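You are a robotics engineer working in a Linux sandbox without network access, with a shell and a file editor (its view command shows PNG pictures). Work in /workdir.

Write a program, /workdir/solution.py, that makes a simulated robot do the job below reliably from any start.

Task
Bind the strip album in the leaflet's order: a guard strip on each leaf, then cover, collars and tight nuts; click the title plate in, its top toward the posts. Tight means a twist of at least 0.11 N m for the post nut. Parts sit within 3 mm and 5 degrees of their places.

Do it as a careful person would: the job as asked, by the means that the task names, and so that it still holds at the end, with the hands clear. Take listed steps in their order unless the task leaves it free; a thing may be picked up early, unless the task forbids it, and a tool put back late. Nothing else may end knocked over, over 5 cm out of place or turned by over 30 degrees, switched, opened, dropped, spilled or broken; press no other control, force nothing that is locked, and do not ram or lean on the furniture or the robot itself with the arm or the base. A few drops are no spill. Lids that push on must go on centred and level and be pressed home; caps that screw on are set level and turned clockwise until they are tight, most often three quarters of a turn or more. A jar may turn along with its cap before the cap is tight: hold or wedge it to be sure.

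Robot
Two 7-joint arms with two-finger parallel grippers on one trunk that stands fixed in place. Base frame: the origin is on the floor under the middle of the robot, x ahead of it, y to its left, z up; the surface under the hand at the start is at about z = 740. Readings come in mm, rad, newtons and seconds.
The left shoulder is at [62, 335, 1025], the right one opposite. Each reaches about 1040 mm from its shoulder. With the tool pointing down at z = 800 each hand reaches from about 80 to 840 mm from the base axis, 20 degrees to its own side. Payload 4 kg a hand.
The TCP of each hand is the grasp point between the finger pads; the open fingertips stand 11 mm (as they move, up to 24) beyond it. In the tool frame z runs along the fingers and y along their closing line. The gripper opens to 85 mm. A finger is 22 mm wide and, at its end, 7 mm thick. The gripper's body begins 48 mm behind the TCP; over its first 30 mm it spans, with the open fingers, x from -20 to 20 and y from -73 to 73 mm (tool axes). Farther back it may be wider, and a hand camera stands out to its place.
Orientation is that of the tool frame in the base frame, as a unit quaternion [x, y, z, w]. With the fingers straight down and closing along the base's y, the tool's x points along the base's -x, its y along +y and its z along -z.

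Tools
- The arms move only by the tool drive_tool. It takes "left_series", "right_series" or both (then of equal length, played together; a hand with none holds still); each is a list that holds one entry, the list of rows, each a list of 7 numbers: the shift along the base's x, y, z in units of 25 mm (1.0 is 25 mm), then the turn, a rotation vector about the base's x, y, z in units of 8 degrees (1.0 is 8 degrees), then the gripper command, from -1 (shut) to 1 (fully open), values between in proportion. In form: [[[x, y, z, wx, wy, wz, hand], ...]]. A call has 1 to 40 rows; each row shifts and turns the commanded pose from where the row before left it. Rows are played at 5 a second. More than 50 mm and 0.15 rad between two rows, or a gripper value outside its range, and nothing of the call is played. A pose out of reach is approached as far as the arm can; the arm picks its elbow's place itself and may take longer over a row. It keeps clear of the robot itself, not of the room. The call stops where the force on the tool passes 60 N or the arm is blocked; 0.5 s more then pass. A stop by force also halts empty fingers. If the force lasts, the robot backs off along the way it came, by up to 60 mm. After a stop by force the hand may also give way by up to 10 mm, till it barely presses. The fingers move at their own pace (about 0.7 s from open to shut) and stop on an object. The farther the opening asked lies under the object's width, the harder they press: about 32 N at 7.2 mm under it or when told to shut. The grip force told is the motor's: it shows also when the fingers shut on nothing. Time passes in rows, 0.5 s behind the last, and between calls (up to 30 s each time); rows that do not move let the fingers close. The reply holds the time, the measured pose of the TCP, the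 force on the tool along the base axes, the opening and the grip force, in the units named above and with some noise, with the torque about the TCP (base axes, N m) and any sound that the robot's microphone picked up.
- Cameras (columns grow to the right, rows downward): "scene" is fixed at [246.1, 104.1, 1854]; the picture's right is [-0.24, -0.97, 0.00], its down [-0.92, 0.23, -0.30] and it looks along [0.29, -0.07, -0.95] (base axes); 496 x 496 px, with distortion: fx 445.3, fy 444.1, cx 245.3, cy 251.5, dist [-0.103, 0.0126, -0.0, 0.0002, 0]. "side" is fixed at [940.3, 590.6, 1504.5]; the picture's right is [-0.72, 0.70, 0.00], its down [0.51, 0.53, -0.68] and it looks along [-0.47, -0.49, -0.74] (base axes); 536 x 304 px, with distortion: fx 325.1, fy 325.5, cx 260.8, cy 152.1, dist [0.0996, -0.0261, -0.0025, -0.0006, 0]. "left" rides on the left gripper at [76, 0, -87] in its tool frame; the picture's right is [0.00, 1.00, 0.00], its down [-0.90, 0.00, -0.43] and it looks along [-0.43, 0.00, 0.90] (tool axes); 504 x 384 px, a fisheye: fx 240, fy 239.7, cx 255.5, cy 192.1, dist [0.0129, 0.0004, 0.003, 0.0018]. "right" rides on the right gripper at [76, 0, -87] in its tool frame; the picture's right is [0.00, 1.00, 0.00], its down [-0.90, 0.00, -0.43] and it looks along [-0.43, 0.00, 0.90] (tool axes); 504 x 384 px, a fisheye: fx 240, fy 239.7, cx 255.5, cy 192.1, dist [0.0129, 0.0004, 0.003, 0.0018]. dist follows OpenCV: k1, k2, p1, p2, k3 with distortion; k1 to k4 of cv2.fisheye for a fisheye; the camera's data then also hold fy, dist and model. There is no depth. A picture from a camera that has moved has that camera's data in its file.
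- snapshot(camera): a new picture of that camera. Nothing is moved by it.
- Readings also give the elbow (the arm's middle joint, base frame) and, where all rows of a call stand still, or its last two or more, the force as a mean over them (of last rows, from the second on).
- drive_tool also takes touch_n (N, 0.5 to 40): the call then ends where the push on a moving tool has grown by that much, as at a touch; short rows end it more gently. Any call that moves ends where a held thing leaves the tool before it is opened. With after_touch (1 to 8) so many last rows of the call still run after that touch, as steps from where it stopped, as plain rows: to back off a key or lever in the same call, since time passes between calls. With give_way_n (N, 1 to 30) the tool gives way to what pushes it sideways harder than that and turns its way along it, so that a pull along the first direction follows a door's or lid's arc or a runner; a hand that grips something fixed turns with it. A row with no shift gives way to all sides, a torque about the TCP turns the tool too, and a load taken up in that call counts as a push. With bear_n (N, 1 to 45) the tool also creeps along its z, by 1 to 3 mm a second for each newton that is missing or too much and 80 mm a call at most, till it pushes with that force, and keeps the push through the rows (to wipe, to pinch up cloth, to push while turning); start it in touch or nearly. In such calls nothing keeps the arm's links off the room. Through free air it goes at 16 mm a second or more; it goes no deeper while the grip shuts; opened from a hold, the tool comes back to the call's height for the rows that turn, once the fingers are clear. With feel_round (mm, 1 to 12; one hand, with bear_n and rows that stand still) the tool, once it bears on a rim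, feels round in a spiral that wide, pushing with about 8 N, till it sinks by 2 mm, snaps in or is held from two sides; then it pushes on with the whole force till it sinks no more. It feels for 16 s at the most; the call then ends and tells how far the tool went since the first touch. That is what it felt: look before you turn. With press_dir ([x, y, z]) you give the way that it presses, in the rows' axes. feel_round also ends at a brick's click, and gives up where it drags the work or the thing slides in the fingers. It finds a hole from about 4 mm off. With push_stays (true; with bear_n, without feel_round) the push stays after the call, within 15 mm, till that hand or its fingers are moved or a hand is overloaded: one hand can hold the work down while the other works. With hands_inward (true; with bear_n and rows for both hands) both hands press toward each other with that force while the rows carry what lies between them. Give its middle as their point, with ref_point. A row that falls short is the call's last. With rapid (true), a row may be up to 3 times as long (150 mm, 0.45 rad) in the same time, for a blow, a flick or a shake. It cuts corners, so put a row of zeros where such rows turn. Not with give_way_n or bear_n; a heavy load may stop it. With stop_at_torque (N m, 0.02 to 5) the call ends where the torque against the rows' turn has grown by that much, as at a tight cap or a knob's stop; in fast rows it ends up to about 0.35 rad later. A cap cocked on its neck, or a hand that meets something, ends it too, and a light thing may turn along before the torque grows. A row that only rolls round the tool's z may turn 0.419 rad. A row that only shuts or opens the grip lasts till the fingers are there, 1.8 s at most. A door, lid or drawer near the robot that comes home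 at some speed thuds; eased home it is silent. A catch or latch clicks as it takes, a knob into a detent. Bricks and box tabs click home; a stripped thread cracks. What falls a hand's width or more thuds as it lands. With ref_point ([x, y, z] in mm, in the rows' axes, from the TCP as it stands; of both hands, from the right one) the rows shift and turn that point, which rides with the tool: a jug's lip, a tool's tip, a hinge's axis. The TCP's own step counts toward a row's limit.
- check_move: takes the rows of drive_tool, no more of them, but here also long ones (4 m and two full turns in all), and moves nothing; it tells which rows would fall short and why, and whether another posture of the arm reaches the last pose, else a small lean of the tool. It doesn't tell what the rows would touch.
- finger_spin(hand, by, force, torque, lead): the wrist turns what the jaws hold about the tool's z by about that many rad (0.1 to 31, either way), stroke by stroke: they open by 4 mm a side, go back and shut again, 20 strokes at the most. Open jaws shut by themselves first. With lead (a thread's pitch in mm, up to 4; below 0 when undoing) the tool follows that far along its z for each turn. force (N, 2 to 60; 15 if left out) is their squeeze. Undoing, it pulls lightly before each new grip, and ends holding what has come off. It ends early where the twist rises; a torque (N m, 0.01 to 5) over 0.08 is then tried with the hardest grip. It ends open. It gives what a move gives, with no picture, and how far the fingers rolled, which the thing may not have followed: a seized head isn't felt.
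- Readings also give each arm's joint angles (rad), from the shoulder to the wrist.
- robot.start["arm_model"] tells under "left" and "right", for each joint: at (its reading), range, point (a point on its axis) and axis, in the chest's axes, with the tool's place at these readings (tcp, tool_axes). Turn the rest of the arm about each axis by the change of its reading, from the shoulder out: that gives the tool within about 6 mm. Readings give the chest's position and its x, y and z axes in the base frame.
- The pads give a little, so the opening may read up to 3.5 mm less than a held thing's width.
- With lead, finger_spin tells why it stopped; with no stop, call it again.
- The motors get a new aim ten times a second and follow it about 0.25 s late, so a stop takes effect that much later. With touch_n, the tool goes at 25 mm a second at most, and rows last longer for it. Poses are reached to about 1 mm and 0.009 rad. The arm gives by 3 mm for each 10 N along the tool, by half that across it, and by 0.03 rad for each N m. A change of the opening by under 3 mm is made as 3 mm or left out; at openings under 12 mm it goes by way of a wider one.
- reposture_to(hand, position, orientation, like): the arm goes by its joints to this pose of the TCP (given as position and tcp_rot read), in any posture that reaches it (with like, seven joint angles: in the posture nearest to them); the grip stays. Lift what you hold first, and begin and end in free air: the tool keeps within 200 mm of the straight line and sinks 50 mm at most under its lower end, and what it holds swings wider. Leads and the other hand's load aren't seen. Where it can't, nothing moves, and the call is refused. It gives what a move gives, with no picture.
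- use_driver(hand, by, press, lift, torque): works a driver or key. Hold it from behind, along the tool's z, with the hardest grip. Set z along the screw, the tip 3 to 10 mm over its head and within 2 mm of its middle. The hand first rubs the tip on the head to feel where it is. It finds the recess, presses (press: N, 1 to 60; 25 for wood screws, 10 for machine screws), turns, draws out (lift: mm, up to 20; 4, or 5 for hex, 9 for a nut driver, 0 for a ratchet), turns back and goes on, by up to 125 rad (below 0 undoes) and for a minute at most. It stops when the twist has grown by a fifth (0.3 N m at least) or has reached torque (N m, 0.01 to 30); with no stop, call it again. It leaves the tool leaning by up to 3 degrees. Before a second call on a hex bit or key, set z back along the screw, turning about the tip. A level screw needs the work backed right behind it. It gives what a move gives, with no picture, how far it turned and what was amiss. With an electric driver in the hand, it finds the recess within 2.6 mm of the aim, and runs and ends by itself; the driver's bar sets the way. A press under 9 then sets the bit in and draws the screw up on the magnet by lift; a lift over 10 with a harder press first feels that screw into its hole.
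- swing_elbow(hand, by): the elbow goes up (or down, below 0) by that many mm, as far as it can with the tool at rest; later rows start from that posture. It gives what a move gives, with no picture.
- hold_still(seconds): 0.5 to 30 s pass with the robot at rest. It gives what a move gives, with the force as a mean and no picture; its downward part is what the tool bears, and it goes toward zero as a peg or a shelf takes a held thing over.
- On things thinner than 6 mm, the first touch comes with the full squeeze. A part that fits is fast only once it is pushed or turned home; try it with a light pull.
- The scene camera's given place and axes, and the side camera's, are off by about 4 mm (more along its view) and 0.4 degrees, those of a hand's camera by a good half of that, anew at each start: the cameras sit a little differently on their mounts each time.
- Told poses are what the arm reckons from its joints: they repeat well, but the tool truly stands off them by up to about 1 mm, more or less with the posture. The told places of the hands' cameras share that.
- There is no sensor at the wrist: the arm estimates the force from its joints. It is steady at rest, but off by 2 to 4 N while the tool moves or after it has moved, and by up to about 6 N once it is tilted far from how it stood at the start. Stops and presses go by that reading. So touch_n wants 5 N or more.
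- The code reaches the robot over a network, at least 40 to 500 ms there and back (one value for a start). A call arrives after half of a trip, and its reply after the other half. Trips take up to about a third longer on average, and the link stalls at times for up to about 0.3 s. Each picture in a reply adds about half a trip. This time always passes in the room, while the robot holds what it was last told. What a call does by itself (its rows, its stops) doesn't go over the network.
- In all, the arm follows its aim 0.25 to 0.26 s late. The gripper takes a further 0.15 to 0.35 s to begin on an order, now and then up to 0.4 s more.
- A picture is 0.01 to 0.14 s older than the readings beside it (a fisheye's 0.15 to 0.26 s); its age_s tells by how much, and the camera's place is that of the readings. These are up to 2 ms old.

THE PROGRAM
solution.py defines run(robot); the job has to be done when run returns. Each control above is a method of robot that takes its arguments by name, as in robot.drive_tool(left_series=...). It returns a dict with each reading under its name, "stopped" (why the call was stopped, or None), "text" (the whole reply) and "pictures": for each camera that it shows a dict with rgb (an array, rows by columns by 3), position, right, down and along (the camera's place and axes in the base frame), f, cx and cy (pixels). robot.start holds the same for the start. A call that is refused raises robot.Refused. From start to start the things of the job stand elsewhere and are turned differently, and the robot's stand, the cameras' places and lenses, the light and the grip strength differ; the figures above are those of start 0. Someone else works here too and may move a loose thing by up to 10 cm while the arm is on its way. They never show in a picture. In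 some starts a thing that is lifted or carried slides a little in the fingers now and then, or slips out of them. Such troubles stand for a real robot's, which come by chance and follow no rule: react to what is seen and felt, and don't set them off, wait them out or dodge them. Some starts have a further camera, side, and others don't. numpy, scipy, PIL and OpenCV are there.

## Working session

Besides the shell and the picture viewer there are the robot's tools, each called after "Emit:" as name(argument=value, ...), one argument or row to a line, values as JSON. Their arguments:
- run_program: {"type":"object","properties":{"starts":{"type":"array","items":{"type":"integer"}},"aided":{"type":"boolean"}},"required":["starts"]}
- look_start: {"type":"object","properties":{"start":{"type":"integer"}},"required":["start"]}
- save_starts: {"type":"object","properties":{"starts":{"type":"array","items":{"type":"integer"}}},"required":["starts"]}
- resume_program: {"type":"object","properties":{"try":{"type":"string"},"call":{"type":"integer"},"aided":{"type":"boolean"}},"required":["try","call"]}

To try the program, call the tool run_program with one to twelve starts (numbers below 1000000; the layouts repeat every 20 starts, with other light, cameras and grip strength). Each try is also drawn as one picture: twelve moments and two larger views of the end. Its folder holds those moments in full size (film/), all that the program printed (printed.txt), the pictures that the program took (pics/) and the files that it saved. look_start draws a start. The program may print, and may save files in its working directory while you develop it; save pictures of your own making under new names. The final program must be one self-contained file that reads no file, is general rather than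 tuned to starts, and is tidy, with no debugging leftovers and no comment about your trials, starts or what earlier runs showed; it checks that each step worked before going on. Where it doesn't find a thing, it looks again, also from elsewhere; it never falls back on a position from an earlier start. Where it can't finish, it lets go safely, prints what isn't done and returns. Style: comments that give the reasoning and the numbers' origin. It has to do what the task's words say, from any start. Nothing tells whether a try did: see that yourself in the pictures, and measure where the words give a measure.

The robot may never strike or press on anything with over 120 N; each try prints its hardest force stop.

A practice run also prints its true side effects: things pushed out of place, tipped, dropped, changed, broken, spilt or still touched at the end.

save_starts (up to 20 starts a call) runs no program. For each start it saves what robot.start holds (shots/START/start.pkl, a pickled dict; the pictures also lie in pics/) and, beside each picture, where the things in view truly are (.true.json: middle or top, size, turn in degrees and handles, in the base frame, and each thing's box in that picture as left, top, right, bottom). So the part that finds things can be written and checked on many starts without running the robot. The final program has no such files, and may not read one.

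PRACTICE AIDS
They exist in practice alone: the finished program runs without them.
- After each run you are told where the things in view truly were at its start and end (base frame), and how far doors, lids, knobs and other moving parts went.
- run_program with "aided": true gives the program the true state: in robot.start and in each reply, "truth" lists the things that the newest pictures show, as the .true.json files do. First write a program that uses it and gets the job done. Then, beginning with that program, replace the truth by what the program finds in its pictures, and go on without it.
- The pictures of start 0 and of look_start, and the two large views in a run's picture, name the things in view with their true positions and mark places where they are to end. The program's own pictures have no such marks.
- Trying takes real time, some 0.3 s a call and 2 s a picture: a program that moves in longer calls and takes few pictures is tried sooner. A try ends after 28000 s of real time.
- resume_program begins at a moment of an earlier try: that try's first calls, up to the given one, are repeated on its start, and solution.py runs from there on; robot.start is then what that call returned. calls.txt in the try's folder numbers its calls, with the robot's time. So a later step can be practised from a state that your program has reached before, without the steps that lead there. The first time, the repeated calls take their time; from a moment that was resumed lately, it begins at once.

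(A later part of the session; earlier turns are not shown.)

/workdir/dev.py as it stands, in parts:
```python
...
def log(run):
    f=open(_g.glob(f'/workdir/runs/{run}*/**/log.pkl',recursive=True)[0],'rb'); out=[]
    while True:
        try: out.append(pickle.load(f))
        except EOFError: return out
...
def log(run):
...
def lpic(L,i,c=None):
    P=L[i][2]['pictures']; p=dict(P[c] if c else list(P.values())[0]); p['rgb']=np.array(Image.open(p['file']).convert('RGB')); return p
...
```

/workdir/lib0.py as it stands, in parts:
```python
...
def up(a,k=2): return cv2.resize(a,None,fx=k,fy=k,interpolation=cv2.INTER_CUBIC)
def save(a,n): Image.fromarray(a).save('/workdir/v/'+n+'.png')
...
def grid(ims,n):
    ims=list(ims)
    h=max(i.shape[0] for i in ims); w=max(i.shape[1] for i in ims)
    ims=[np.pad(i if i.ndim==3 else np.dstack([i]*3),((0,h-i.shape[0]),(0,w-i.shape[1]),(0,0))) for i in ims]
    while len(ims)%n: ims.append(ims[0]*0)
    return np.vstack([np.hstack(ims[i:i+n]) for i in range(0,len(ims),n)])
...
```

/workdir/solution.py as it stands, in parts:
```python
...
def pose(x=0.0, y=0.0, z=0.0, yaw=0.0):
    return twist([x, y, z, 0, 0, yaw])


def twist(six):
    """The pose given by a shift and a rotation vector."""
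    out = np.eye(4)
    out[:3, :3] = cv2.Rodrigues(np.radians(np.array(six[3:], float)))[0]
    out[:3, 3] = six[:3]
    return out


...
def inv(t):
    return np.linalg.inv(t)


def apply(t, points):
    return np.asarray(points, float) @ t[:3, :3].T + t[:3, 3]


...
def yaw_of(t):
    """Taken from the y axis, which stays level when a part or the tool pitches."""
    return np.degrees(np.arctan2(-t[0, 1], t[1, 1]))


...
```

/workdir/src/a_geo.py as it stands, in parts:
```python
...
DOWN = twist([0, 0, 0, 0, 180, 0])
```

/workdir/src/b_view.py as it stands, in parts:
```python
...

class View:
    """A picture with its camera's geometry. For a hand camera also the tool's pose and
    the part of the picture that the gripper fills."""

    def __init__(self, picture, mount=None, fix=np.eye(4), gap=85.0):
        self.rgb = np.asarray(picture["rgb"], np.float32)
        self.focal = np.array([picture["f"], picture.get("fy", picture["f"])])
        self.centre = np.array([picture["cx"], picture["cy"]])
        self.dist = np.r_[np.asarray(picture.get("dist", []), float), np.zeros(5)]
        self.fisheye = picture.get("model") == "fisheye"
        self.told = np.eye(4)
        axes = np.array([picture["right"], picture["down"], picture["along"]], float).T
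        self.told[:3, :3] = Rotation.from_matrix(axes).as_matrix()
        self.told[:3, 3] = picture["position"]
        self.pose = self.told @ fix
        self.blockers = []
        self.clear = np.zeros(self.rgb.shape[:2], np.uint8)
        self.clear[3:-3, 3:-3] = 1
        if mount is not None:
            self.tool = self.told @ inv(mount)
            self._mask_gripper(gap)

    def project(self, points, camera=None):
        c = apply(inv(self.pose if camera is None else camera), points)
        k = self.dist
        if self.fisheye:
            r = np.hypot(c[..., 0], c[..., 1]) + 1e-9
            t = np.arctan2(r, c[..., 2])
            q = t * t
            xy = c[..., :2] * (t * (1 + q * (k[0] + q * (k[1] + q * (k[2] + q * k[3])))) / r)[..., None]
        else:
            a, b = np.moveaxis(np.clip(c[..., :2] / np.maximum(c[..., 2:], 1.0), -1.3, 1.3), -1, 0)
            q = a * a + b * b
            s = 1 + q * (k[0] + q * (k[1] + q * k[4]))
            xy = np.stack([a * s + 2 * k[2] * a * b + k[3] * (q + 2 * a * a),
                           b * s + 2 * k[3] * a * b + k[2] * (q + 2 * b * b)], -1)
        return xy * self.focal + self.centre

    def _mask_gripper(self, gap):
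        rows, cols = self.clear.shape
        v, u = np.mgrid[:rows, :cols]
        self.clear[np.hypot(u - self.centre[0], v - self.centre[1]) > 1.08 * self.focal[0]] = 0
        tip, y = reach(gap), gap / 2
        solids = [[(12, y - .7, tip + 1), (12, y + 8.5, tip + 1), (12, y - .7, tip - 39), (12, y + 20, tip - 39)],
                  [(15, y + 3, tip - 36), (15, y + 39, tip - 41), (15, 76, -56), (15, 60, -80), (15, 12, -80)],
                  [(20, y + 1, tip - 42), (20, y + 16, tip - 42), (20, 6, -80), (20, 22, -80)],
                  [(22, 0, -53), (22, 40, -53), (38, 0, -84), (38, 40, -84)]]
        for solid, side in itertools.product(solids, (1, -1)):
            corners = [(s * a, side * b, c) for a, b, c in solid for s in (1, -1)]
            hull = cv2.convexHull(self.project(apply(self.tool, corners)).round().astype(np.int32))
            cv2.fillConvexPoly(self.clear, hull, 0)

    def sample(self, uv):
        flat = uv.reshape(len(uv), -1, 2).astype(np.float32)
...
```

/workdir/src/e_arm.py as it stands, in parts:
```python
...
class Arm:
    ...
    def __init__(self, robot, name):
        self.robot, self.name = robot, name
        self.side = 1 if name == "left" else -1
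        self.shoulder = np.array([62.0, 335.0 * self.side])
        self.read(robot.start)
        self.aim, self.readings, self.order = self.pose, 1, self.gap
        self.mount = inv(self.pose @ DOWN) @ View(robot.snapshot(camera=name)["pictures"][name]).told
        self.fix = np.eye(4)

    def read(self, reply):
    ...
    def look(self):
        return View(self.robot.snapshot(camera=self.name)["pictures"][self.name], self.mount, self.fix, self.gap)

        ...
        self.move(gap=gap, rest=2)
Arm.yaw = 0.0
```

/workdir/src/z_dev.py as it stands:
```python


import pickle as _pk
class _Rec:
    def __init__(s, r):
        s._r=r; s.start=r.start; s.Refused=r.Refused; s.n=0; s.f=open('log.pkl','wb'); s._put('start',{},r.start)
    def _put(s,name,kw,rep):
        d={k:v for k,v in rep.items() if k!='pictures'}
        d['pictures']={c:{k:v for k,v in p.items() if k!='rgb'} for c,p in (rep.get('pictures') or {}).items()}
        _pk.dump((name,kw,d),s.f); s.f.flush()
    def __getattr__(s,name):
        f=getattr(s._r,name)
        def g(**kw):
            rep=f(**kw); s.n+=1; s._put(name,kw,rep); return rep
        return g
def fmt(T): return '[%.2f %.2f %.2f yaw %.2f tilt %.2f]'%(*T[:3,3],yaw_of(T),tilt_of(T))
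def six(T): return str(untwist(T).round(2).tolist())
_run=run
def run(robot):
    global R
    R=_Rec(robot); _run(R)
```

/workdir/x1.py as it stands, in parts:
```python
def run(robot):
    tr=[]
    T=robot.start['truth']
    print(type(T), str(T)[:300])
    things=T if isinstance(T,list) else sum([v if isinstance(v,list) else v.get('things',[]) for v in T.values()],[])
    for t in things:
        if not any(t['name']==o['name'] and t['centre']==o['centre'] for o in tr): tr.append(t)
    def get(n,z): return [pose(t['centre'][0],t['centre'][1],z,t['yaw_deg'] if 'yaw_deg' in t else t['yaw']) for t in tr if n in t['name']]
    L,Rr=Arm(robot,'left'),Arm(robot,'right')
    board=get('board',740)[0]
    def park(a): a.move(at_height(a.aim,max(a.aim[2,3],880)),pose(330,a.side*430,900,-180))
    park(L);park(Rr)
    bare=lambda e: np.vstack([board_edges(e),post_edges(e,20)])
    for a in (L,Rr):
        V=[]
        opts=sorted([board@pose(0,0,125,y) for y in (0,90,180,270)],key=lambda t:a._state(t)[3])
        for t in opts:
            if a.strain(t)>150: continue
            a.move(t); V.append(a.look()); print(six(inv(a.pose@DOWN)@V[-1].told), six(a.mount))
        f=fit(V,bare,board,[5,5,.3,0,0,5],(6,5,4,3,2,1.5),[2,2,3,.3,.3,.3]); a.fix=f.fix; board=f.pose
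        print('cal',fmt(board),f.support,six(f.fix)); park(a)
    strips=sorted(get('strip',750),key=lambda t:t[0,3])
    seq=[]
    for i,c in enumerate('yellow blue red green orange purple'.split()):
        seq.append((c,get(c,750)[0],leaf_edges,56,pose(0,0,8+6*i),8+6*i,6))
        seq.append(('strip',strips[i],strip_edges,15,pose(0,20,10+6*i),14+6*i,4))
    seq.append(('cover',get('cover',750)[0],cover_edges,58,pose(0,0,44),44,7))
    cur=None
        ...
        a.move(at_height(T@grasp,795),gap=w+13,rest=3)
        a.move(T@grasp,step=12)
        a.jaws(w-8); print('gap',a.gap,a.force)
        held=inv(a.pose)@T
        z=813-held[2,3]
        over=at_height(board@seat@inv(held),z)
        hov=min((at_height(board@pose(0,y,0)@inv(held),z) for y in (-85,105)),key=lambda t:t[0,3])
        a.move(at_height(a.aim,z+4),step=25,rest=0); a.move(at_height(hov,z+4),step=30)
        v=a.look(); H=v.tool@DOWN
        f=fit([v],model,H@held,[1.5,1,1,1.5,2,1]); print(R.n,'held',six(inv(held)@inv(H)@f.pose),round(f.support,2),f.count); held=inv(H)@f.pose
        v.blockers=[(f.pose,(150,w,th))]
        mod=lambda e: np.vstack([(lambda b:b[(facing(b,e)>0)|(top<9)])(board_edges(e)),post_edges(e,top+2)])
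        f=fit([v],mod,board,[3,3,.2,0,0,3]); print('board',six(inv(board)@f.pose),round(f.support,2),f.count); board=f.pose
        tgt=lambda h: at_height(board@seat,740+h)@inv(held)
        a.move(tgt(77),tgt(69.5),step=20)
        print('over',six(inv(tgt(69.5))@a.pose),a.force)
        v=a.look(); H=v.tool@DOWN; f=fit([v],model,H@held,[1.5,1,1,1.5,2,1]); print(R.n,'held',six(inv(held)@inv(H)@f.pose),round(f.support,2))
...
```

```bash
cd /workdir && cut -c1-130 runs/005_start13/printed.txt | head -70; python - <<'EOF'
from dev import *
L=log('006')
for n,kw,r in L:
    if n=='drive_tool':
        h='left' if 'left_series' in kw else 'right'
        print(h,r[h+'_position'],(Rotation.from_quat(r[h+'_tcp_rot'])*Rotation.from_matrix(DOWN[:3,:3])).as_euler('ZYX',degrees=True).round(2))
EOF
```

```text
[0. 0. 0.] 0 cmd [533.7 -99.5 994. ] 0 err [ 0.   0.  -0.1] [-0.11 -0.11  0.  ] None
[  20.3   50.2 -100. ] -80 cmd [554.  -49.3 894. ] -80 err [-0.1  0.2  0. ] [-0.26  0.22  0.23] None
[1.2 0.  0. ] 0 cmd [555.2 -49.3 894. ] -80 err [-0.2  0.   0.1] [-0.25  0.06  0.23] None
[1.2 0.  0. ] 0 cmd [556.4 -49.3 894. ] -80 err [-0.  -0.2  0.1] [-0.25  0.06  0.23] None
[1.2 0.  0. ] 0 cmd [557.6 -49.3 894. ] -80 err [-0.2 -0.1 -0.1] [-0.25  0.06  0.23] None
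[1.2 0.  0. ] 0 cmd [558.8 -49.3 894. ] -80 err [ 0.5 -0.3  0.3] [-0.25  0.06  0.23] None
[1.2 0.  0. ] 0 cmd [560.  -49.3 894. ] -80 err [-0.  -0.2  0.1] [-0.25  0.06  0.23] None
[1.2 0.  0. ] 0 cmd [561.2 -49.3 894. ] -80 err [-0.1 -0.4  0.1] [-0.25  0.06  0.23] None
[1.2 0.  0. ] 0 cmd [562.4 -49.3 894. ] -80 err [ 0.3 -0.2  0.4] [-0.26  0.22  0.23] None
[1.2 0.  0. ] 0 cmd [563.6 -49.3 894. ] -80 err [0.1 0.1 0.1] [-0.26  0.22  0.23] None
[1.2 0.  0. ] 0 cmd [564.8 -49.3 894. ] -80 err [-0.2 -0.2  0.1] [-0.26  0.22  0.23] None
[1.2 0.  0. ] 0 cmd [566.  -49.3 894. ] -80 err [-0.3 -0.3 -0.2] [-0.26  0.22  0.23] None
[1.2 0.  0. ] 0 cmd [567.2 -49.3 894. ] -80 err [0.5 0.1 0.4] [-0.25  0.06  0.23] None
[1.2 0.  0. ] 0 cmd [568.4 -49.3 894. ] -80 err [ 0.1 -0.2  0.1] [-0.25  0.06  0.23] None
[0.1 0.  0. ] 0 cmd [568.5 -49.3 894. ] -80 err [-0.1 -0.2  0.2] [-0.25  0.06  0.23] None
[0.1 0.  0. ] 0 cmd [568.6 -49.3 894. ] -80 err [-0.2 -0.2  0.2] [-0.25  0.06  0.23] None
[0.1 0.  0. ] 0 cmd [568.7 -49.3 894. ] -80 err [-0.3 -0.2  0.2] [-0.25  0.06  0.23] None
[0.1 0.  0. ] 0 cmd [568.8 -49.3 894. ] -80 err [-0.4 -0.2  0.2] [-0.25  0.06  0.23] None
[0.1 0.  0. ] 0 cmd [568.9 -49.3 894. ] -80 err [-0.5 -0.2  0.2] [-0.25  0.06  0.23] None
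[0.1 0.  0. ] 0 cmd [569.  -49.3 894. ] -80 err [-0.6 -0.2  0.2] [-0.25  0.06  0.23] None
[0.1 0.  0. ] 0 cmd [569.1 -49.3 894. ] -80 err [ 0.3 -0.3  0.3] [-0.25  0.06  0.23] None
[0.1 0.  0. ] 0 cmd [569.2 -49.3 894. ] -80 err [ 0.2 -0.3  0.3] [-0.25  0.06  0.23] None
[0.1 0.  0. ] 0 cmd [569.3 -49.3 894. ] -80 err [ 0.1 -0.3  0.3] [-0.25  0.06  0.23] None
[0.1 0.  0. ] 0 cmd [569.4 -49.3 894. ] -80 err [-0.  -0.3  0.3] [-0.25  0.06  0.23] None
[0.1 0.  0. ] 0 cmd [569.5 -49.3 894. ] -80 err [-0.1 -0.3  0.3] [-0.25  0.06  0.23] None
[0.1 0.  0. ] 0 cmd [569.6 -49.3 894. ] -80 err [-0.2 -0.3  0.3] [-0.25  0.06  0.23] None
[-0.1  0.   0. ] 0 cmd [569.5 -49.3 894. ] -80 err [-0.1 -0.3  0.3] [-0.25  0.06  0.23] None
[-0.1  0.   0. ] 0 cmd [569.4 -49.3 894. ] -80 err [-0.  -0.3  0.3] [-0.25  0.06  0.23] None
[-0.1  0.   0. ] 0 cmd [569.3 -49.3 894. ] -80 err [ 0.1 -0.3  0.3] [-0.25  0.06  0.23] None
[-0.1  0.   0. ] 0 cmd [569.2 -49.3 894. ] -80 err [ 0.2 -0.3  0.3] [-0.25  0.06  0.23] None
[-0.1  0.   0. ] 0 cmd [569.1 -49.3 894. ] -80 err [ 0.3 -0.3  0.3] [-0.25  0.06  0.23] None
[-0.1  0.   0. ] 0 cmd [569.  -49.3 894. ] -80 err [ 0.4 -0.3  0.3] [-0.25  0.06  0.23] None
[-0.1  0.   0. ] 0 cmd [568.9 -49.3 894. ] -80 err [ 0.5 -0.3  0.3] [-0.25  0.06  0.23] None
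[-0.1  0.   0. ] 0 cmd [568.8 -49.3 894. ] -80 err [ 0.6 -0.3  0.3] [-0.25  0.06  0.23] None
[-0.1  0.   0. ] 0 cmd [568.7 -49.3 894. ] -80 err [-0.3  0.   0.4] [-0.25  0.06  0.23] None
[-0.1  0.   0. ] 0 cmd [568.6 -49.3 894. ] -80 err [-0.2  0.   0.3] [-0.25  0.06  0.23] None
[-0.1  0.   0. ] 0 cmd [568.5 -49.3 894. ] -80 err [-0.1  0.   0.3] [-0.25  0.06  0.23] None
[-0.1  0.   0. ] 0 cmd [568.4 -49.3 894. ] -80 err [-0.   0.   0.3] [-0.25  0.06  0.23] None
[0.2 0.  2. ] 0 cmd [568.6 -49.3 896. ] -80 err [-0.3 -0.1  0.4] [-0.25  0.06  0.23] None
[ 0.2  0.  -2. ] 0 cmd [568.8 -49.3 894. ] -80 err [-0.4 -0.2  0. ] [-0.26  0.22  0.23] None
[0.2 0.  2. ] 0 cmd [569.  -49.3 896. ] -80 err [-0.   0.1  0.1] [-0.25  0.06  0.23] None
[ 0.2  0.  -2. ] 0 cmd [569.2 -49.3 894. ] -80 err [-0.1  0.1  0.1] [-0.26  0.22  0.23] None
[0.2 0.  2. ] 0 cmd [569.4 -49.3 896. ] -80 err [-0.2 -0.1  0.4] [-0.25  0.06  0.23] None
[ 0.2  0.  -2. ] 0 cmd [569.6 -49.3 894. ] -80 err [ 0.5 -0.1  0.2] [-0.26  0.22  0.23] None
[0.2 0.  2. ] 0 cmd [569.8 -49.3 896. ] -80 err [ 0.4 -0.2  0.5] [-0.25  0.06  0.23] None
[ 0.2  0.  -2. ] 0 cmd [570.  -49.3 894. ] -80 err [-0.  -0.3 -0.1] [-0.26  0.22  0.23] None
[0.2 0.  2. ] 0 cmd [570.2 -49.3 896. ] -80 err [-0.3 -0.1  0.5] [-0.25  0.06  0.23] None
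[ 0.2  0.  -2. ] 0 cmd [570.4 -49.3 894. ] -80 err [-0.4 -0.3  0.1] [-0.26  0.22  0.23] None
[0.2 0.  8. ] 0 cmd [570.6 -49.3 902. ] -80 err [-0.4 -0.1 -0.1] [-0.25  0.06  0.23] None
[ 0.2  0.  -8. ] 0 cmd [570.8 -49.3 894. ] -80 err [-0.4 -0.1  0.1] [-0.26  0.22  0.23] None
[0.2 0.  8. ] 0 cmd [571.  -49.3 902. ] -80 err [-0.3 -0.2  0.4] [-0.25  0.06  0.23] None
[ 0.2  0.  -8. ] 0 cmd [571.2 -49.3 894. ] -80 err [-0.   0.   0.2] [-0.25  0.06  0.23] None
[0.2 0.  8. ] 0 cmd [571.4 -49.3 902. ] -80 err [-0.3 -0.1  0. ] [-0.25  0.06  0.23] None
[ 0.2  0.  -8. ] 0 cmd [571.6 -49.3 894. ] -80 err [-0.   0.   0.1] [-0.26  0.22  0.23] None
[0.2 0.  8. ] 0 cmd [571.8 -49.3 902. ] -80 err [-0.4 -0.2  0.6] [-0.25  0.06  0.23] None
[ 0.2  0.  -8. ] 0 cmd [572.  -49.3 894. ] -80 err [0.1 0.  0.2] [-0.26  0.22  0.23] None
[0.2 0.  8. ] 0 cmd [572.2 -49.3 902. ] -80 err [-0.4 -0.2  0.5] [-0.25  0.06  0.23] None
[ 0.2  0.  -8. ] 0 cmd [572.4 -49.3 894. ] -80 err [ 0.2 -0.1  0.4] [-0.26  0.22  0.23] None
[0.2 0.  4. ] 0 cmd [572.6 -49.3 898. ] -80 err [ 0.6 -0.3  0. ] [-0.25  0.06  0.23] None
[ 0.2  0.  -4. ] 0 cmd [572.8 -49.3 894. ] -80 err [ 0.6 -0.1  0.4] [-0.25  0.06  0.23] None
[0.2 0.  4. ] 0 cmd [573.  -49.3 898. ] -80 err [ 0.6 -0.2 -0.1] [-0.25  0.06  0.23] None
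[ 0.2  0.  -4. ] 0 cmd [573.2 -49.3 894. ] -80 err [ 0.4 -0.1  0.2] [-0.25  0.06  0.23] None
[0.2 0.  4. ] 0 cmd [573.4 -49.3 898. ] -80 err [ 0.6 -0.3 -0.3] [-0.25  0.06  0.23] None
[ 0.2  0.  -4. ] 0 cmd [573.6 -49.3 894. ] -80 err [0.7 0.  0. ] [-0.26  0.22  0.23] None
[0.2 0.  4. ] 0 cmd [573.8 -49.3 898. ] -80 err [ 0.9 -0.1  0.2] [-0.25  0.06  0.23] None
[ 0.2  0.  -4. ] 0 cmd [574.  -49.3 894. ] -80 err [ 2.   0.  -0.1] [-0.25  0.06  0.23] None
[0.2 0.  4. ] 0 cmd [574.2 -49.3 898. ] -80 err [ 1.7 -0.1 -0.3] [-0.25  0.06  0.23] None
[ 0.2  0.  -4. ] 0 cmd [574.4 -49.3 894. ] -80 err [2.1 0.  0.1] [-0.26  0.22  0.23] None
[0. 0. 2.] 0.1 cmd [574.4 -49.3 896. ] -79.9 err [ 2.2 -0.2  0.6] [-0.25  0.06  0.13] None
[ 0.  0. -2.] 0.1 cmd [574.4 -49.3 894. ] -79.8 err [ 1.9 -0.1  0.1] [-0.26  0.22  0.03] None
left [329.3, 431.2, 899.8] [180.    -0.23   0.11]
right [328.8, -431.2, 899.8] [-180.     -0.11   -0.11]
left [588.8, 39.4, 864.1] [7.11 0.34 0.14]
left [589.3, 39.6, 864.3] [97.22  0.01 -0.16]
left [588.7, 39.1, 864.7] [-172.89    0.01   -0.11]
left [588.8, 39.7, 864.0] [-83.03  -0.09   0.08]
left [330.1, 430.8, 899.1] [-179.89    0.11    0.11]
right [587.0, 38.8, 863.8] [96.65 -0.01  0.16]
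right [589.1, 38.4, 864.5] [-173.46    0.1     0.24]
right [588.7, 38.2, 864.6] [-83.35  -0.17   0.15]
right [329.5, -429.1, 898.7] [179.89   0.23   0.11]
right [672.6, -162.3, 815.3] [-93.24   0.     0.16]
right [670.4, -163.3, 794.6] [-92.75   0.49  -0.01]
right [670.6, -163.1, 767.2] [-92.75   0.32  -0.01]
right [670.6, -163.1, 767.5] [-92.75   0.49  -0.01]
right [670.4, -163.3, 834.6] [-92.75   0.49  -0.01]
right [502.6, 30.0, 834.8] [-83.84   0.08   0.09]
right [588.3, 36.7, 827.7] [-83.51   0.49   0.03]
right [588.0, 36.9, 819.5] [-83.51   0.49   0.03]
right [587.7, 36.6, 768.8] [-83.51   0.49   0.03]
right [587.8, 36.7, 769.1] [-83.51   0.49   0.03]
right [587.8, 36.5, 850.3] [-83.51   0.49   0.03]
right [587.9, 36.5, 850.3] [-83.51   0.49   0.03]
right [329.8, -429.5, 899.7] [180.     0.34  -0.34]
left [421.1, 377.3, 814.2] [89.92 -0.24 -0.08]
left [422.0, 378.8, 794.9] [89.84  0.24 -0.24]
left [421.8, 378.0, 772.3] [89.84  0.24 -0.08]
left [421.7, 378.0, 772.3] [89.84  0.24 -0.08]
left [421.7, 377.7, 840.2] [89.84  0.24 -0.24]
left [503.7, 27.3, 839.5] [96.08  0.01 -0.16]
left [609.1, 41.7, 831.9] [96.65  0.01 -0.16]
left [610.2, 41.0, 827.9] [96.49 -0.09  0.08]
```

```bash
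cd /workdir && python - <<'EOF'
s=open('src/b_view.py').read()
a=s.index('class View:'); b=s.index("    def project(")
s=s[:a]+'''class View:
    """A picture with its camera's geometry."""

    def __init__(self, picture):
        self.rgb = np.asarray(picture["rgb"], np.float32)
        self.focal = np.array([picture["f"], picture.get("fy", picture["f"])])
        self.centre = np.array([picture["cx"], picture["cy"]])
        self.dist = np.r_[np.asarray(picture.get("dist", []), float), np.zeros(5)]
        self.fisheye = picture.get("model") == "fisheye"
        axes = np.array([picture["right"], picture["down"], picture["along"]], float).T
        self.pose = twist([*picture["position"], *Rotation.from_matrix(axes).as_rotvec(degrees=True)])
        self.hand, self.blockers = None, []
        self.clear = np.zeros(self.rgb.shape[:2], np.uint8)
        self.clear[3:-3, 3:-3] = 1

'''+s[b:]
s=s.replace('''    def _mask_gripper(self, gap):
''','''    def ride(self, hand, mount, gap):
        """Puts the camera on a hand and masks the gripper and the fisheye's dark corners."""
        self.hand, self.pose = hand, hand @ mount
''').replace("apply(self.tool, corners)","apply(hand @ DOWN, corners)").replace('''            cv2.fillConvexPoly(self.clear, hull, 0)
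''','''            cv2.fillConvexPoly(self.clear, hull, 0)
        return self
''')
open('src/b_view.py','w').write(s)
s=open('src/e_arm.py').read()
s=s.replace('''        self.mount = inv(self.pose @ DOWN) @ View(robot.snapshot(camera=name)["pictures"][name]).told
        self.fix = np.eye(4)
''','''        self.yaw = yaw_of(self.pose)
        self.mount = inv(self.pose) @ View(robot.start["pictures"][name]).pose
''').replace("Arm.yaw = 0.0\n","")
s=s.replace('''        return View(self.robot.snapshot(camera=self.name)["pictures"][self.name], self.mount, self.fix, self.gap)''','''        """The camera's place is derived from the hand's reading: its told place wanders 1 mm against that."""
        picture = self.robot.snapshot(camera=self.name)["pictures"][self.name]
        return View(picture).ride(self.pose, self.mount, self.gap)''')
open('src/e_arm.py','w').write(s)
s=open('x1.py').read()
s=s.replace("; print(six(inv(a.pose@DOWN)@V[-1].told), six(a.mount))","").replace("a.fix=f.fix","a.mount=a.mount@f.fix").replace("v.tool@DOWN","v.hand").replace("    print(type(T), str(T)[:300])\n","")
open('x1.py','w').write(s)
EOF
cat src/[a-e]_*.py x1.py src/z_dev.py > solution.py
```

```text
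(no output)
```

Emit:
run_program(
  starts=[13],
  aided=true,
)

```text
start 13: the program ran to its end; ended at 389 s after 246 calls; force stops 0; side effects: none; picture: runs/007_start13/film.png
truly, at the start (base frame, mm): album back board middle [589.0, 38.0, 773.0], turned -83.0 degrees; yellow album leaf middle [672.0, -163.0, 753.0], turned -93.0 degrees; guard strip middle [421.0, 377.0, 752.0], turned -90.0 degrees; blue album leaf middle [460.0, 198.0, 753.0], turned -85.0 degrees; guard strip middle [466.0, 376.0, 752.0], turned -90.0 degrees; red album leaf middle [585.0, -159.0, 753.0], turned -93.0 degrees; guard strip middle [511.0, 376.0, 752.0], turned -90.0 degrees; green album leaf middle [634.0, 213.0, 753.0], turned -85.0 degrees; guard strip middle [556.0, 376.0, 752.0], turned -90.0 degrees; orange album leaf middle [498.0, -155.0, 753.0], turned -93.0 degrees; guard strip middle [601.0, 376.0, 752.0], turned -90.0 degrees; purple album leaf middle [547.0, 205.0, 753.0], turned -85.0 degrees; guard strip middle [646.0, 376.0, 752.0], turned -90.0 degrees; album cover middle [711.0, -356.0, 753.0], turned -93.0 degrees; post collar middle [409.0, -3.0, 743.0], turned -115.0 degrees; post collar middle [428.0, -293.0, 743.0], turned -72.0 degrees
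truly, at the end (base frame, mm): album back board middle [587.0, 38.0, 773.0], turned -84.0 degrees; yellow album leaf middle [588.0, 39.0, 751.0], turned -84.0 degrees; guard strip middle [607.0, 41.0, 752.0], turned -84.0 degrees; blue album leaf middle [587.0, 39.0, 757.0], turned -84.0 degrees; guard strip middle [607.0, 41.0, 758.0], turned -84.0 degrees; red album leaf middle [587.0, 38.0, 763.0], turned -84.0 degrees; guard strip middle [607.0, 41.0, 764.0], turned -84.0 degrees; green album leaf middle [587.0, 38.0, 769.0], turned -84.0 degrees; guard strip middle [607.0, 41.0, 770.0], turned -84.0 degrees; orange album leaf middle [587.0, 38.0, 775.0], turned -84.0 degrees; guard strip middle [607.0, 40.0, 776.0], turned -84.0 degrees; purple album leaf middle [588.0, 39.0, 781.0], turned -84.0 degrees; guard strip middle [607.0, 41.0, 782.0], turned -84.0 degrees; album cover middle [588.0, 39.0, 788.0], turned -84.0 degrees; post collar middle [409.0, -3.0, 743.0], turned -115.0 degrees; post collar middle [428.0, -293.0, 743.0], turned -72.0 degrees
0, 0.0, 1.0]]
193 seated [0.21, 1.27, -0.82, -0.05, -1.72, -0.26] 0.02
195 purple seen 0.75 [547.05 205.20 749.90 yaw -84.91 tilt 0.14] 0.99
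gap 55.9 [1.5 0.2 0.4]
201 held [0.44, 0.33, 0.13, -0.71, 0.03, 0.02] 0.98 264
board [-0.06, 0.22, -0.0, 0.0, 0.0, 0.04] 0.8 100
over [0.54, 0.13, 0.04, -0.12, 0.04, 0.16] [-1.   1.1  0.4]
203 held [-0.12, -0.04, -0.2, -0.02, -0.01, 0.06] 0.99
in [0.32, -0.07, 1.43, -0.2, -0.04, 0.16] [-0.2  1.4  3.4]
205 held [-0.16, -0.07, -0.29, -0.39, 0.01, 0.04] 0.94
down [0.16, -0.56, 20.94, -0.12, 0.04, 0.16] [0.3 1.2 1.8] stopped in row 2 (left hand): the force on the tool changed by as much as was asked; the commanded pose now lies on the row's line, as far along as the tool got
right_elbow: [137.0, -336.2, 1437.9] | left joints allow a turn about the tool's z of: [2.618, -4.538] | chest position: [-0.1, 0.0, 1024.9] | chest axes: [[1.0, 0.0, 0.0], [0.0, 1.0, 0.0], [0.0, 0.0, 1.0]]
210 seated [0.74, 1.73, -0.21, 2.64, 3.77, -0.44] 0.44
212 strip seen 0.9 [646.26 375.33 749.52 yaw -90.17 tilt 0.15] 0.97
gap 14.8 [-0.5  0.   0.4]
218 held [0.26, -0.19, 0.25, 0.19, -0.16, 0.07] 0.97 122
board [0.19, 0.12, -0.03, 0.0, 0.0, -0.12] 0.78 117
over [0.09, 0.05, -0.23, -0.21, -0.02, -0.15] [-0.7  1.2 -0.3]
220 held [-0.25, -0.05, -0.23, 0.17, 0.06, -0.01] 0.94
in [0.26, -0.27, 0.17, 0.28, -0.05, -0.15] [-0.3  1.   0.6]
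222 held [-0.17, -0.02, -0.36, -0.01, 0.08, 0.01] 0.95
down [0.38, 0.02, -0.17, 0.28, -0.05, -0.15] [0.  1.6 0.8] None
right_elbow: [137.0, -336.2, 1437.9] | left joints allow a turn about the tool's z of: [2.443, -4.538] | chest position: [-0.1, 0.0, 1024.9] | chest axes: [[1.0, 0.0, 0.0], [0.0, 1.0, 0.0], [0.0, 0.0, 1.0]]
227 seated [0.19, 0.05, 1.19, -0.1, -0.69, 0.32] 0.88
230 cover seen 0.73 [711.44 -355.96 750.04 yaw -92.78 tilt 0.08] 0.93
gap 58.1 [ 0.  -0.1 -0.1]
236 held [0.24, 0.4, 0.34, -0.07, -0.1, 0.05] 0.97 163
board [-0.6, -0.39, -0.0, 0.0, 0.0, -0.05] 0.92 59
over [0.25, 0.31, 0.67, 0.03, 0.05, -0.21] [-0.3  0.  -0.5]
238 held [-0.45, -0.07, 0.13, 0.29, -0.18, 0.04] 0.86
in [-0.25, 0.36, 0.17, 0.03, 0.05, -0.21] [-0.3 -0.5 -0.3]
240 held [-0.35, -0.06, 0.15, 0.67, -0.14, 0.03] 0.85
down [-0.77, 1.12, 0.58, 0.03, 0.05, -0.21] [-1.   0.2  0.9] None
ight_elbow: [360.9, -135.0, 1245.2] | right joints allow a turn about the tool's z of: [4.538, -2.269] | chest position: [-0.1, 0.0, 1024.9] | chest axes: [[1.0, 0.0, 0.0], [0.0, 1.0, 0.0], [0.0, 0.0, 1.0]]
245 seated [-0.45, 1.18, -0.05, 0.65, -0.36, 0.06] 0.94
```

```bash
cd /workdir; grep -v elbow runs/007_start13/printed.txt | cut -c1-120
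```

```text
cal [588.45 37.37 739.98 yaw -83.39 tilt 0.00] 0.7757352941176471 [-0.64, -0.81, -4.05, -0.38, 0.19, 0.09]
cal [588.25 37.80 740.01 yaw -83.74 tilt 0.00] 0.8351648351648352 [0.79, -0.33, 3.09, -0.05, 0.07, 0.01]
20 yellow seen 0.74 [671.75 -163.22 749.92 yaw -92.98 tilt 0.08] 0.95
gap 55.9 [-0.6  1.   0.1]
26 held [0.11, 0.13, 0.25, -0.14, -0.18, 0.03] 0.96 265
board [0.07, 0.07, 0.1, 0.0, 0.0, 0.23] 0.97 225
over [0.09, 0.59, -0.23, 0.16, 0.12, -0.12] [-0.9 -0.1 -0.2]
28 held [-0.21, -0.07, 0.16, -0.06, 0.04, -0.02] 0.95
in [0.05, 0.29, -0.93, 0.07, 0.04, -0.12] [-1.7  0.2  0.7]
30 held [-0.25, -0.05, 0.27, -0.04, 0.11, 0.01] 0.93
down [0.04, 0.19, -1.06, 0.07, 0.04, -0.12] [-2.7 -0.2 -0.1] None
35 seated [-0.18, 0.32, 0.63, -0.31, 0.4, -0.3] 0.98
38 strip seen 0.9 [421.00 376.40 749.64 yaw -90.12 tilt 0.06] 0.97
gap 14.8 [0.5 2.2 0.6]
44 held [0.23, -0.0, -0.36, -0.04, 0.07, 0.03] 0.94 122
board [0.31, -0.22, -0.02, 0.0, 0.0, 0.01] 0.93 178
over [-0.08, 0.12, -0.02, -0.2, 0.09, -0.11] [0.  1.4 0.1]
46 held [-0.08, 0.05, -0.07, 0.06, -0.03, -0.02] 0.98
in [-0.13, -0.28, -0.52, -0.2, 0.09, -0.11] [0.9 0.7 0.3]
48 held [-0.05, 0.08, -0.22, -0.09, 0.1, -0.05] 0.97
down [0.02, 0.11, -0.27, -0.2, 0.09, -0.11] [0.2 2.8 0.6] None
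53 seated [-0.05, 0.02, 0.16, 0.16, -0.44, -0.09] 0.92
55 blue seen 0.78 [460.36 197.32 750.02 yaw -84.91 tilt 0.18] 0.99
gap 55.9 [0.2 0.  0.7]
61 held [-0.01, 0.12, -0.15, -0.34, 0.05, 0.1] 0.96 264
board [-0.26, -0.15, -0.02, 0.0, 0.0, -0.2] 0.85 150
over [0.43, -0.23, -0.03, 0.18, 0.03, 0.11] [0.  1.6 0.1]
63 held [-0.03, -0.04, -0.14, 0.04, 0.05, -0.03] 0.95
in [0.37, 0.08, -0.23, 0.18, 0.03, 0.11] [0.5 1.  0.2]
65 held [0.01, -0.07, -0.11, -0.39, -0.01, -0.01] 0.94
down [0.36, -0.02, -0.16, 0.25, -0.06, 0.11] [0.7 1.2 0.4] None
70 seated [0.31, -0.18, 1.14, -1.27, -0.61, 0.13] 0.9
72 strip seen 0.87 [466.17 375.87 749.75 yaw -90.22 tilt 0.08] 0.96
gap 14.8 [1.  1.1 1.7]
78 held [0.03, 0.33, -0.16, -0.13, 0.03, -0.12] 0.94 122
board [-0.1, -0.11, -0.01, 0.0, 0.0, 0.15] 0.95 165
over [-0.22, -0.14, 0.19, -0.2, -0.08, -0.06] [-0.1  1.3  1.7]
80 held [-0.12, -0.02, -0.15, 0.06, 0.1, -0.08] 0.97
in [-0.37, 0.28, -0.11, -0.2, -0.08, -0.06] [1.1 0.5 1. ]
82 held [-0.06, -0.01, -0.17, -0.16, 0.13, -0.08] 0.93
down [-0.09, 0.15, -0.37, -0.2, -0.08, -0.06] [1.1 1.3 0.8] None
87 seated [-0.05, -0.06, 0.89, -0.05, -0.88, -0.05] 0.93
90 red seen 0.72 [584.80 -159.19 750.00 yaw -92.93 tilt 0.05] 0.98
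gap 55.9 [-0.9  0.7  0.2]
96 held [-0.26, -0.61, -0.0, -0.76, 0.21, -0.2] 0.94 264
board [0.02, 0.37, 0.04, 0.0, 0.0, -0.25] 0.97 148
over [0.25, -0.49, 0.5, 0.15, -0.29, -0.08] [ 0.1 -1.  -0.5]
98 held [0.23, -0.04, -0.28, -0.06, -0.13, 0.0] 0.94
in [-0.12, -0.25, 0.9, 0.15, -0.29, -0.08] [-0.9 -0.4  0. ]
100 held [0.17, -0.07, -0.26, 0.02, -0.18, 0.03] 0.92
down [-0.48, -0.72, -0.15, 0.15, -0.29, -0.08] [-0.4  0.7  1.1] None
105 seated [-0.35, -0.63, 0.37, 0.08, 0.32, -0.15] 0.91
108 strip seen 0.88 [511.36 376.02 749.56 yaw -90.08 tilt 0.15] 0.97
gap 14.8 [1.1 1.9 0.2]
114 held [0.48, 0.43, 0.17, -0.02, 0.18, -0.33] 0.93 122
board [0.05, -0.56, -0.01, 0.0, 0.0, 0.21] 0.92 149
over [0.72, -0.44, 0.04, 0.12, -0.11, -0.09] [-0.2  1.6  0.5]
116 held [-0.07, -0.02, -0.18, 0.03, -0.01, -0.05] 0.97
in [0.32, -0.49, -0.37, 0.12, -0.11, -0.09] [0.6 1.4 0.8]
118 held [-0.05, 0.01, -0.2, -0.02, -0.01, -0.04] 0.93
down [0.81, -0.55, 0.13, 0.12, -0.11, -0.09] [0.3 1.1 1.5] None
123 seated [-0.66, 0.19, 1.18, 0.01, -1.17, 0.02] 0.96
125 green seen 0.71 [633.91 212.84 749.59 yaw -84.94 tilt 0.27] 0.99
gap 55.9 [0.6 1.4 0.8]
131 held [0.29, 0.17, 0.46, -0.59, -0.24, 0.19] 0.98 261
board [-0.69, -0.59, -0.01, 0.0, 0.0, -0.33] 0.89 122
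over [-0.24, 0.07, -0.54, -0.03, -0.22, 0.39] [-0.2  1.2  1.2]
133 held [-0.19, -0.04, -0.53, 0.26, 0.08, -0.01] 0.97
in [-0.23, -0.74, -0.15, -0.03, -0.22, 0.39] [0.9 2.1 1.3]
135 held [-0.09, -0.1, -0.44, -0.53, 0.07, 0.03] 0.94
down [0.08, -0.67, -0.17, -0.03, -0.21, -0.18] [0.1 1.5 1.3] None
140 seated [-0.23, 0.73, 0.26, -0.72, -0.37, -0.14] 0.89
142 strip seen 0.91 [555.96 375.43 749.55 yaw -90.11 tilt 0.16] 0.98
gap 15.2 [0.4 2.3 0.8]
148 held [-0.06, -0.17, -0.04, -0.04, 0.22, 0.06] 0.94 126
board [0.1, 0.03, -0.02, 0.0, 0.0, -0.01] 0.91 141
over [0.22, 0.37, -0.79, 0.12, -0.14, -0.04] [-0.2  1.3  0.6]
150 held [-0.0, -0.03, 0.15, 0.04, -0.17, 0.03] 0.96
in [0.17, -0.13, -0.29, 0.12, -0.14, -0.04] [0.8 2.  0.3]
152 held [-0.01, -0.02, -0.05, -0.02, -0.05, 0.03] 0.98
down [0.28, -0.04, -0.07, 0.12, -0.14, -0.04] [-0.2  0.7  1.6] None
157 seated [0.08, -0.13, 1.51, -0.01, -1.22, 0.06] 0.93
160 orange seen 0.74 [497.88 -155.12 749.82 yaw -92.93 tilt 0.04] 0.99
gap 55.9 [1.5 1.5 0.2]
166 held [-0.18, 0.2, -0.03, 0.02, -0.08, -0.06] 0.96 264
board [-0.24, -0.1, -0.01, 0.0, 0.0, 0.04] 0.87 85
over [-0.04, 0.24, -0.32, -0.02, -0.12, -0.01] [0.  2.1 0.3]
168 held [-0.27, -0.03, 0.37, -0.22, 0.14, 0.03] 0.92
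in [-0.14, 0.25, 0.28, -0.02, -0.12, -0.01] [ 0.2  1.2 -0.5]
170 held [-0.35, -0.03, 0.57, -0.28, 0.2, 0.01] 0.96
down [0.23, -0.09, -0.46, -0.02, -0.12, -0.01] [1.1 0.5 1.6] None
175 seated [0.14, 0.34, 0.92, -0.41, 0.54, 0.4] 0.93
178 strip seen 0.9 [601.16 375.44 749.69 yaw -90.17 tilt 0.04] 1.0
gap 14.8 [0.  0.7 0.1]
184 held [0.19, -0.12, -0.19, -0.03, 0.05, 0.32] 0.95 122
board [0.45, -0.38, -0.02, 0.0, 0.0, -0.06] 0.9 126
over [-1.01, -0.26, 0.1, -0.03, 0.24, 0.27] [-0.4  1.5  0.6]
186 held [-0.11, -0.03, -0.04, 0.08, 0.0, -0.01] 0.98
in [-0.83, -0.48, 0.1, -0.04, 0.07, -0.22] [-0.5  1.9 -0.2]
188 held [-0.06, -0.01, -0.16, -0.13, 0.04, -0.03] 0.94
down [-0.83, -0.49, 17.43, -0.28, 0.17, -0.3] [0.1 2.2 1.6] stopped in row 4 (left hand): the force on the tool changed 
193 seated [0.21, 1.27, -0.82, -0.05, -1.72, -0.26] 0.02
195 purple seen 0.75 [547.05 205.20 749.90 yaw -84.91 tilt 0.14] 0.99
gap 55.9 [1.5 0.2 0.4]
201 held [0.44, 0.33, 0.13, -0.71, 0.03, 0.02] 0.98 264
board [-0.06, 0.22, -0.0, 0.0, 0.0, 0.04] 0.8 100
over [0.54, 0.13, 0.04, -0.12, 0.04, 0.16] [-1.   1.1  0.4]
203 held [-0.12, -0.04, -0.2, -0.02, -0.01, 0.06] 0.99
in [0.32, -0.07, 1.43, -0.2, -0.04, 0.16] [-0.2  1.4  3.4]
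205 held [-0.16, -0.07, -0.29, -0.39, 0.01, 0.04] 0.94
down [0.16, -0.56, 20.94, -0.12, 0.04, 0.16] [0.3 1.2 1.8] stopped in row 2 (left hand): the force on the tool changed b
210 seated [0.74, 1.73, -0.21, 2.64, 3.77, -0.44] 0.44
212 strip seen 0.9 [646.26 375.33 749.52 yaw -90.17 tilt 0.15] 0.97
gap 14.8 [-0.5  0.   0.4]
218 held [0.26, -0.19, 0.25, 0.19, -0.16, 0.07] 0.97 122
board [0.19, 0.12, -0.03, 0.0, 0.0, -0.12] 0.78 117
over [0.09, 0.05, -0.23, -0.21, -0.02, -0.15] [-0.7  1.2 -0.3]
220 held [-0.25, -0.05, -0.23, 0.17, 0.06, -0.01] 0.94
in [0.26, -0.27, 0.17, 0.28, -0.05, -0.15] [-0.3  1.   0.6]
222 held [-0.17, -0.02, -0.36, -0.01, 0.08, 0.01] 0.95
down [0.38, 0.02, -0.17, 0.28, -0.05, -0.15] [0.  1.6 0.8] None
227 seated [0.19, 0.05, 1.19, -0.1, -0.69, 0.32] 0.88
230 cover seen 0.73 [711.44 -355.96 750.04 yaw -92.78 tilt 0.08] 0.93
gap 58.1 [ 0.  -0.1 -0.1]
236 held [0.24, 0.4, 0.34, -0.07, -0.1, 0.05] 0.97 163
board [-0.6, -0.39, -0.0, 0.0, 0.0, -0.05] 0.92 59
over [0.25, 0.31, 0.67, 0.03, 0.05, -0.21] [-0.3  0.  -0.5]
238 held [-0.45, -0.07, 0.13, 0.29, -0.18, 0.04] 0.86
in [-0.25, 0.36, 0.17, 0.03, 0.05, -0.21] [-0.3 -0.5 -0.3]
240 held [-0.35, -0.06, 0.15, 0.67, -0.14, 0.03] 0.85
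down [-0.77, 1.12, 0.58, 0.03, 0.05, -0.21] [-1.   0.2  0.9] None
245 seated [-0.45, 1.18, -0.05, 0.65, -0.36, 0.06] 0.94
```

```bash
cd /workdir && python - <<'EOF'
from dev import *
L=log('007')
save(grid([up(lpic(L,i)['rgb'],1.25) for i in (184,188,193,201,205,210,236,240,245)],3),'a')
for i in (185,187,189,190,202,204,206,207):
    r=L[i][2]; print(i,r['left_position'],r['left_force'],r['left_ft_torque'],r['left_gripper_force'],r['stopped'],r['text'][:60].replace('\n','|'))
EOF
```

```text
185 [606.8, 38.8, 832.9] [-0.4, 1.5, 0.6] [-0.26, -0.03, 0.06] 23.0 None clock: 302.8|left_position: [606.8, 38.8, 832.9]|left_tcp_ro
187 [607.0, 39.0, 824.4] [-0.5, 1.9, -0.2] [-0.27, 0.07, 0.05] 22.8 None clock: 305.1|left_position: [607.0, 39.0, 824.4]|left_tcp_ro
189 [607.0, 39.0, 821.4] [0.1, 2.2, 1.6] [-0.35, 0.21, 0.06] 22.8 stopped in row 4 (left hand): the force on the tool changed by as much as was asked; the commanded pose now lies on the row's line, as far along as the tool got clock: 306.8|left_position: [607.0, 39.0, 821.4]|left_tcp_ro
190 [607.1, 39.0, 821.3] [0.5, 2.0, 1.2] [-0.36, 0.2, 0.06] 0.1 None clock: 308.1|left_position: [607.1, 39.0, 821.3]|left_tcp_ro
202 [586.2, 39.2, 827.7] [-1.0, 1.1, 0.4] [-0.09, -0.16, 0.07] 23.3 None clock: 324.5|left_position: [586.2, 39.2, 827.7]|left_tcp_ro
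204 [586.4, 39.0, 820.6] [-0.2, 1.4, 3.4] [-0.18, -0.03, 0.02] 23.4 None clock: 326.8|left_position: [586.4, 39.0, 820.6]|left_tcp_ro
206 [586.7, 38.9, 820.4] [0.3, 1.2, 1.8] [-0.13, 0.13, -0.02] 24.0 stopped in row 2 (left hand): the force on the tool changed by as much as was asked; the commanded pose now lies on the row's line, as far along as the tool got clock: 328.3|left_position: [586.7, 38.9, 820.4]|left_tcp_ro
207 [585.6, 38.9, 820.5] [0.8, 1.7, 0.1] [-0.26, 0.13, 0.03] 0.1 None clock: 329.7|left_position: [585.6, 38.9, 820.5]|left_tcp_ro
```

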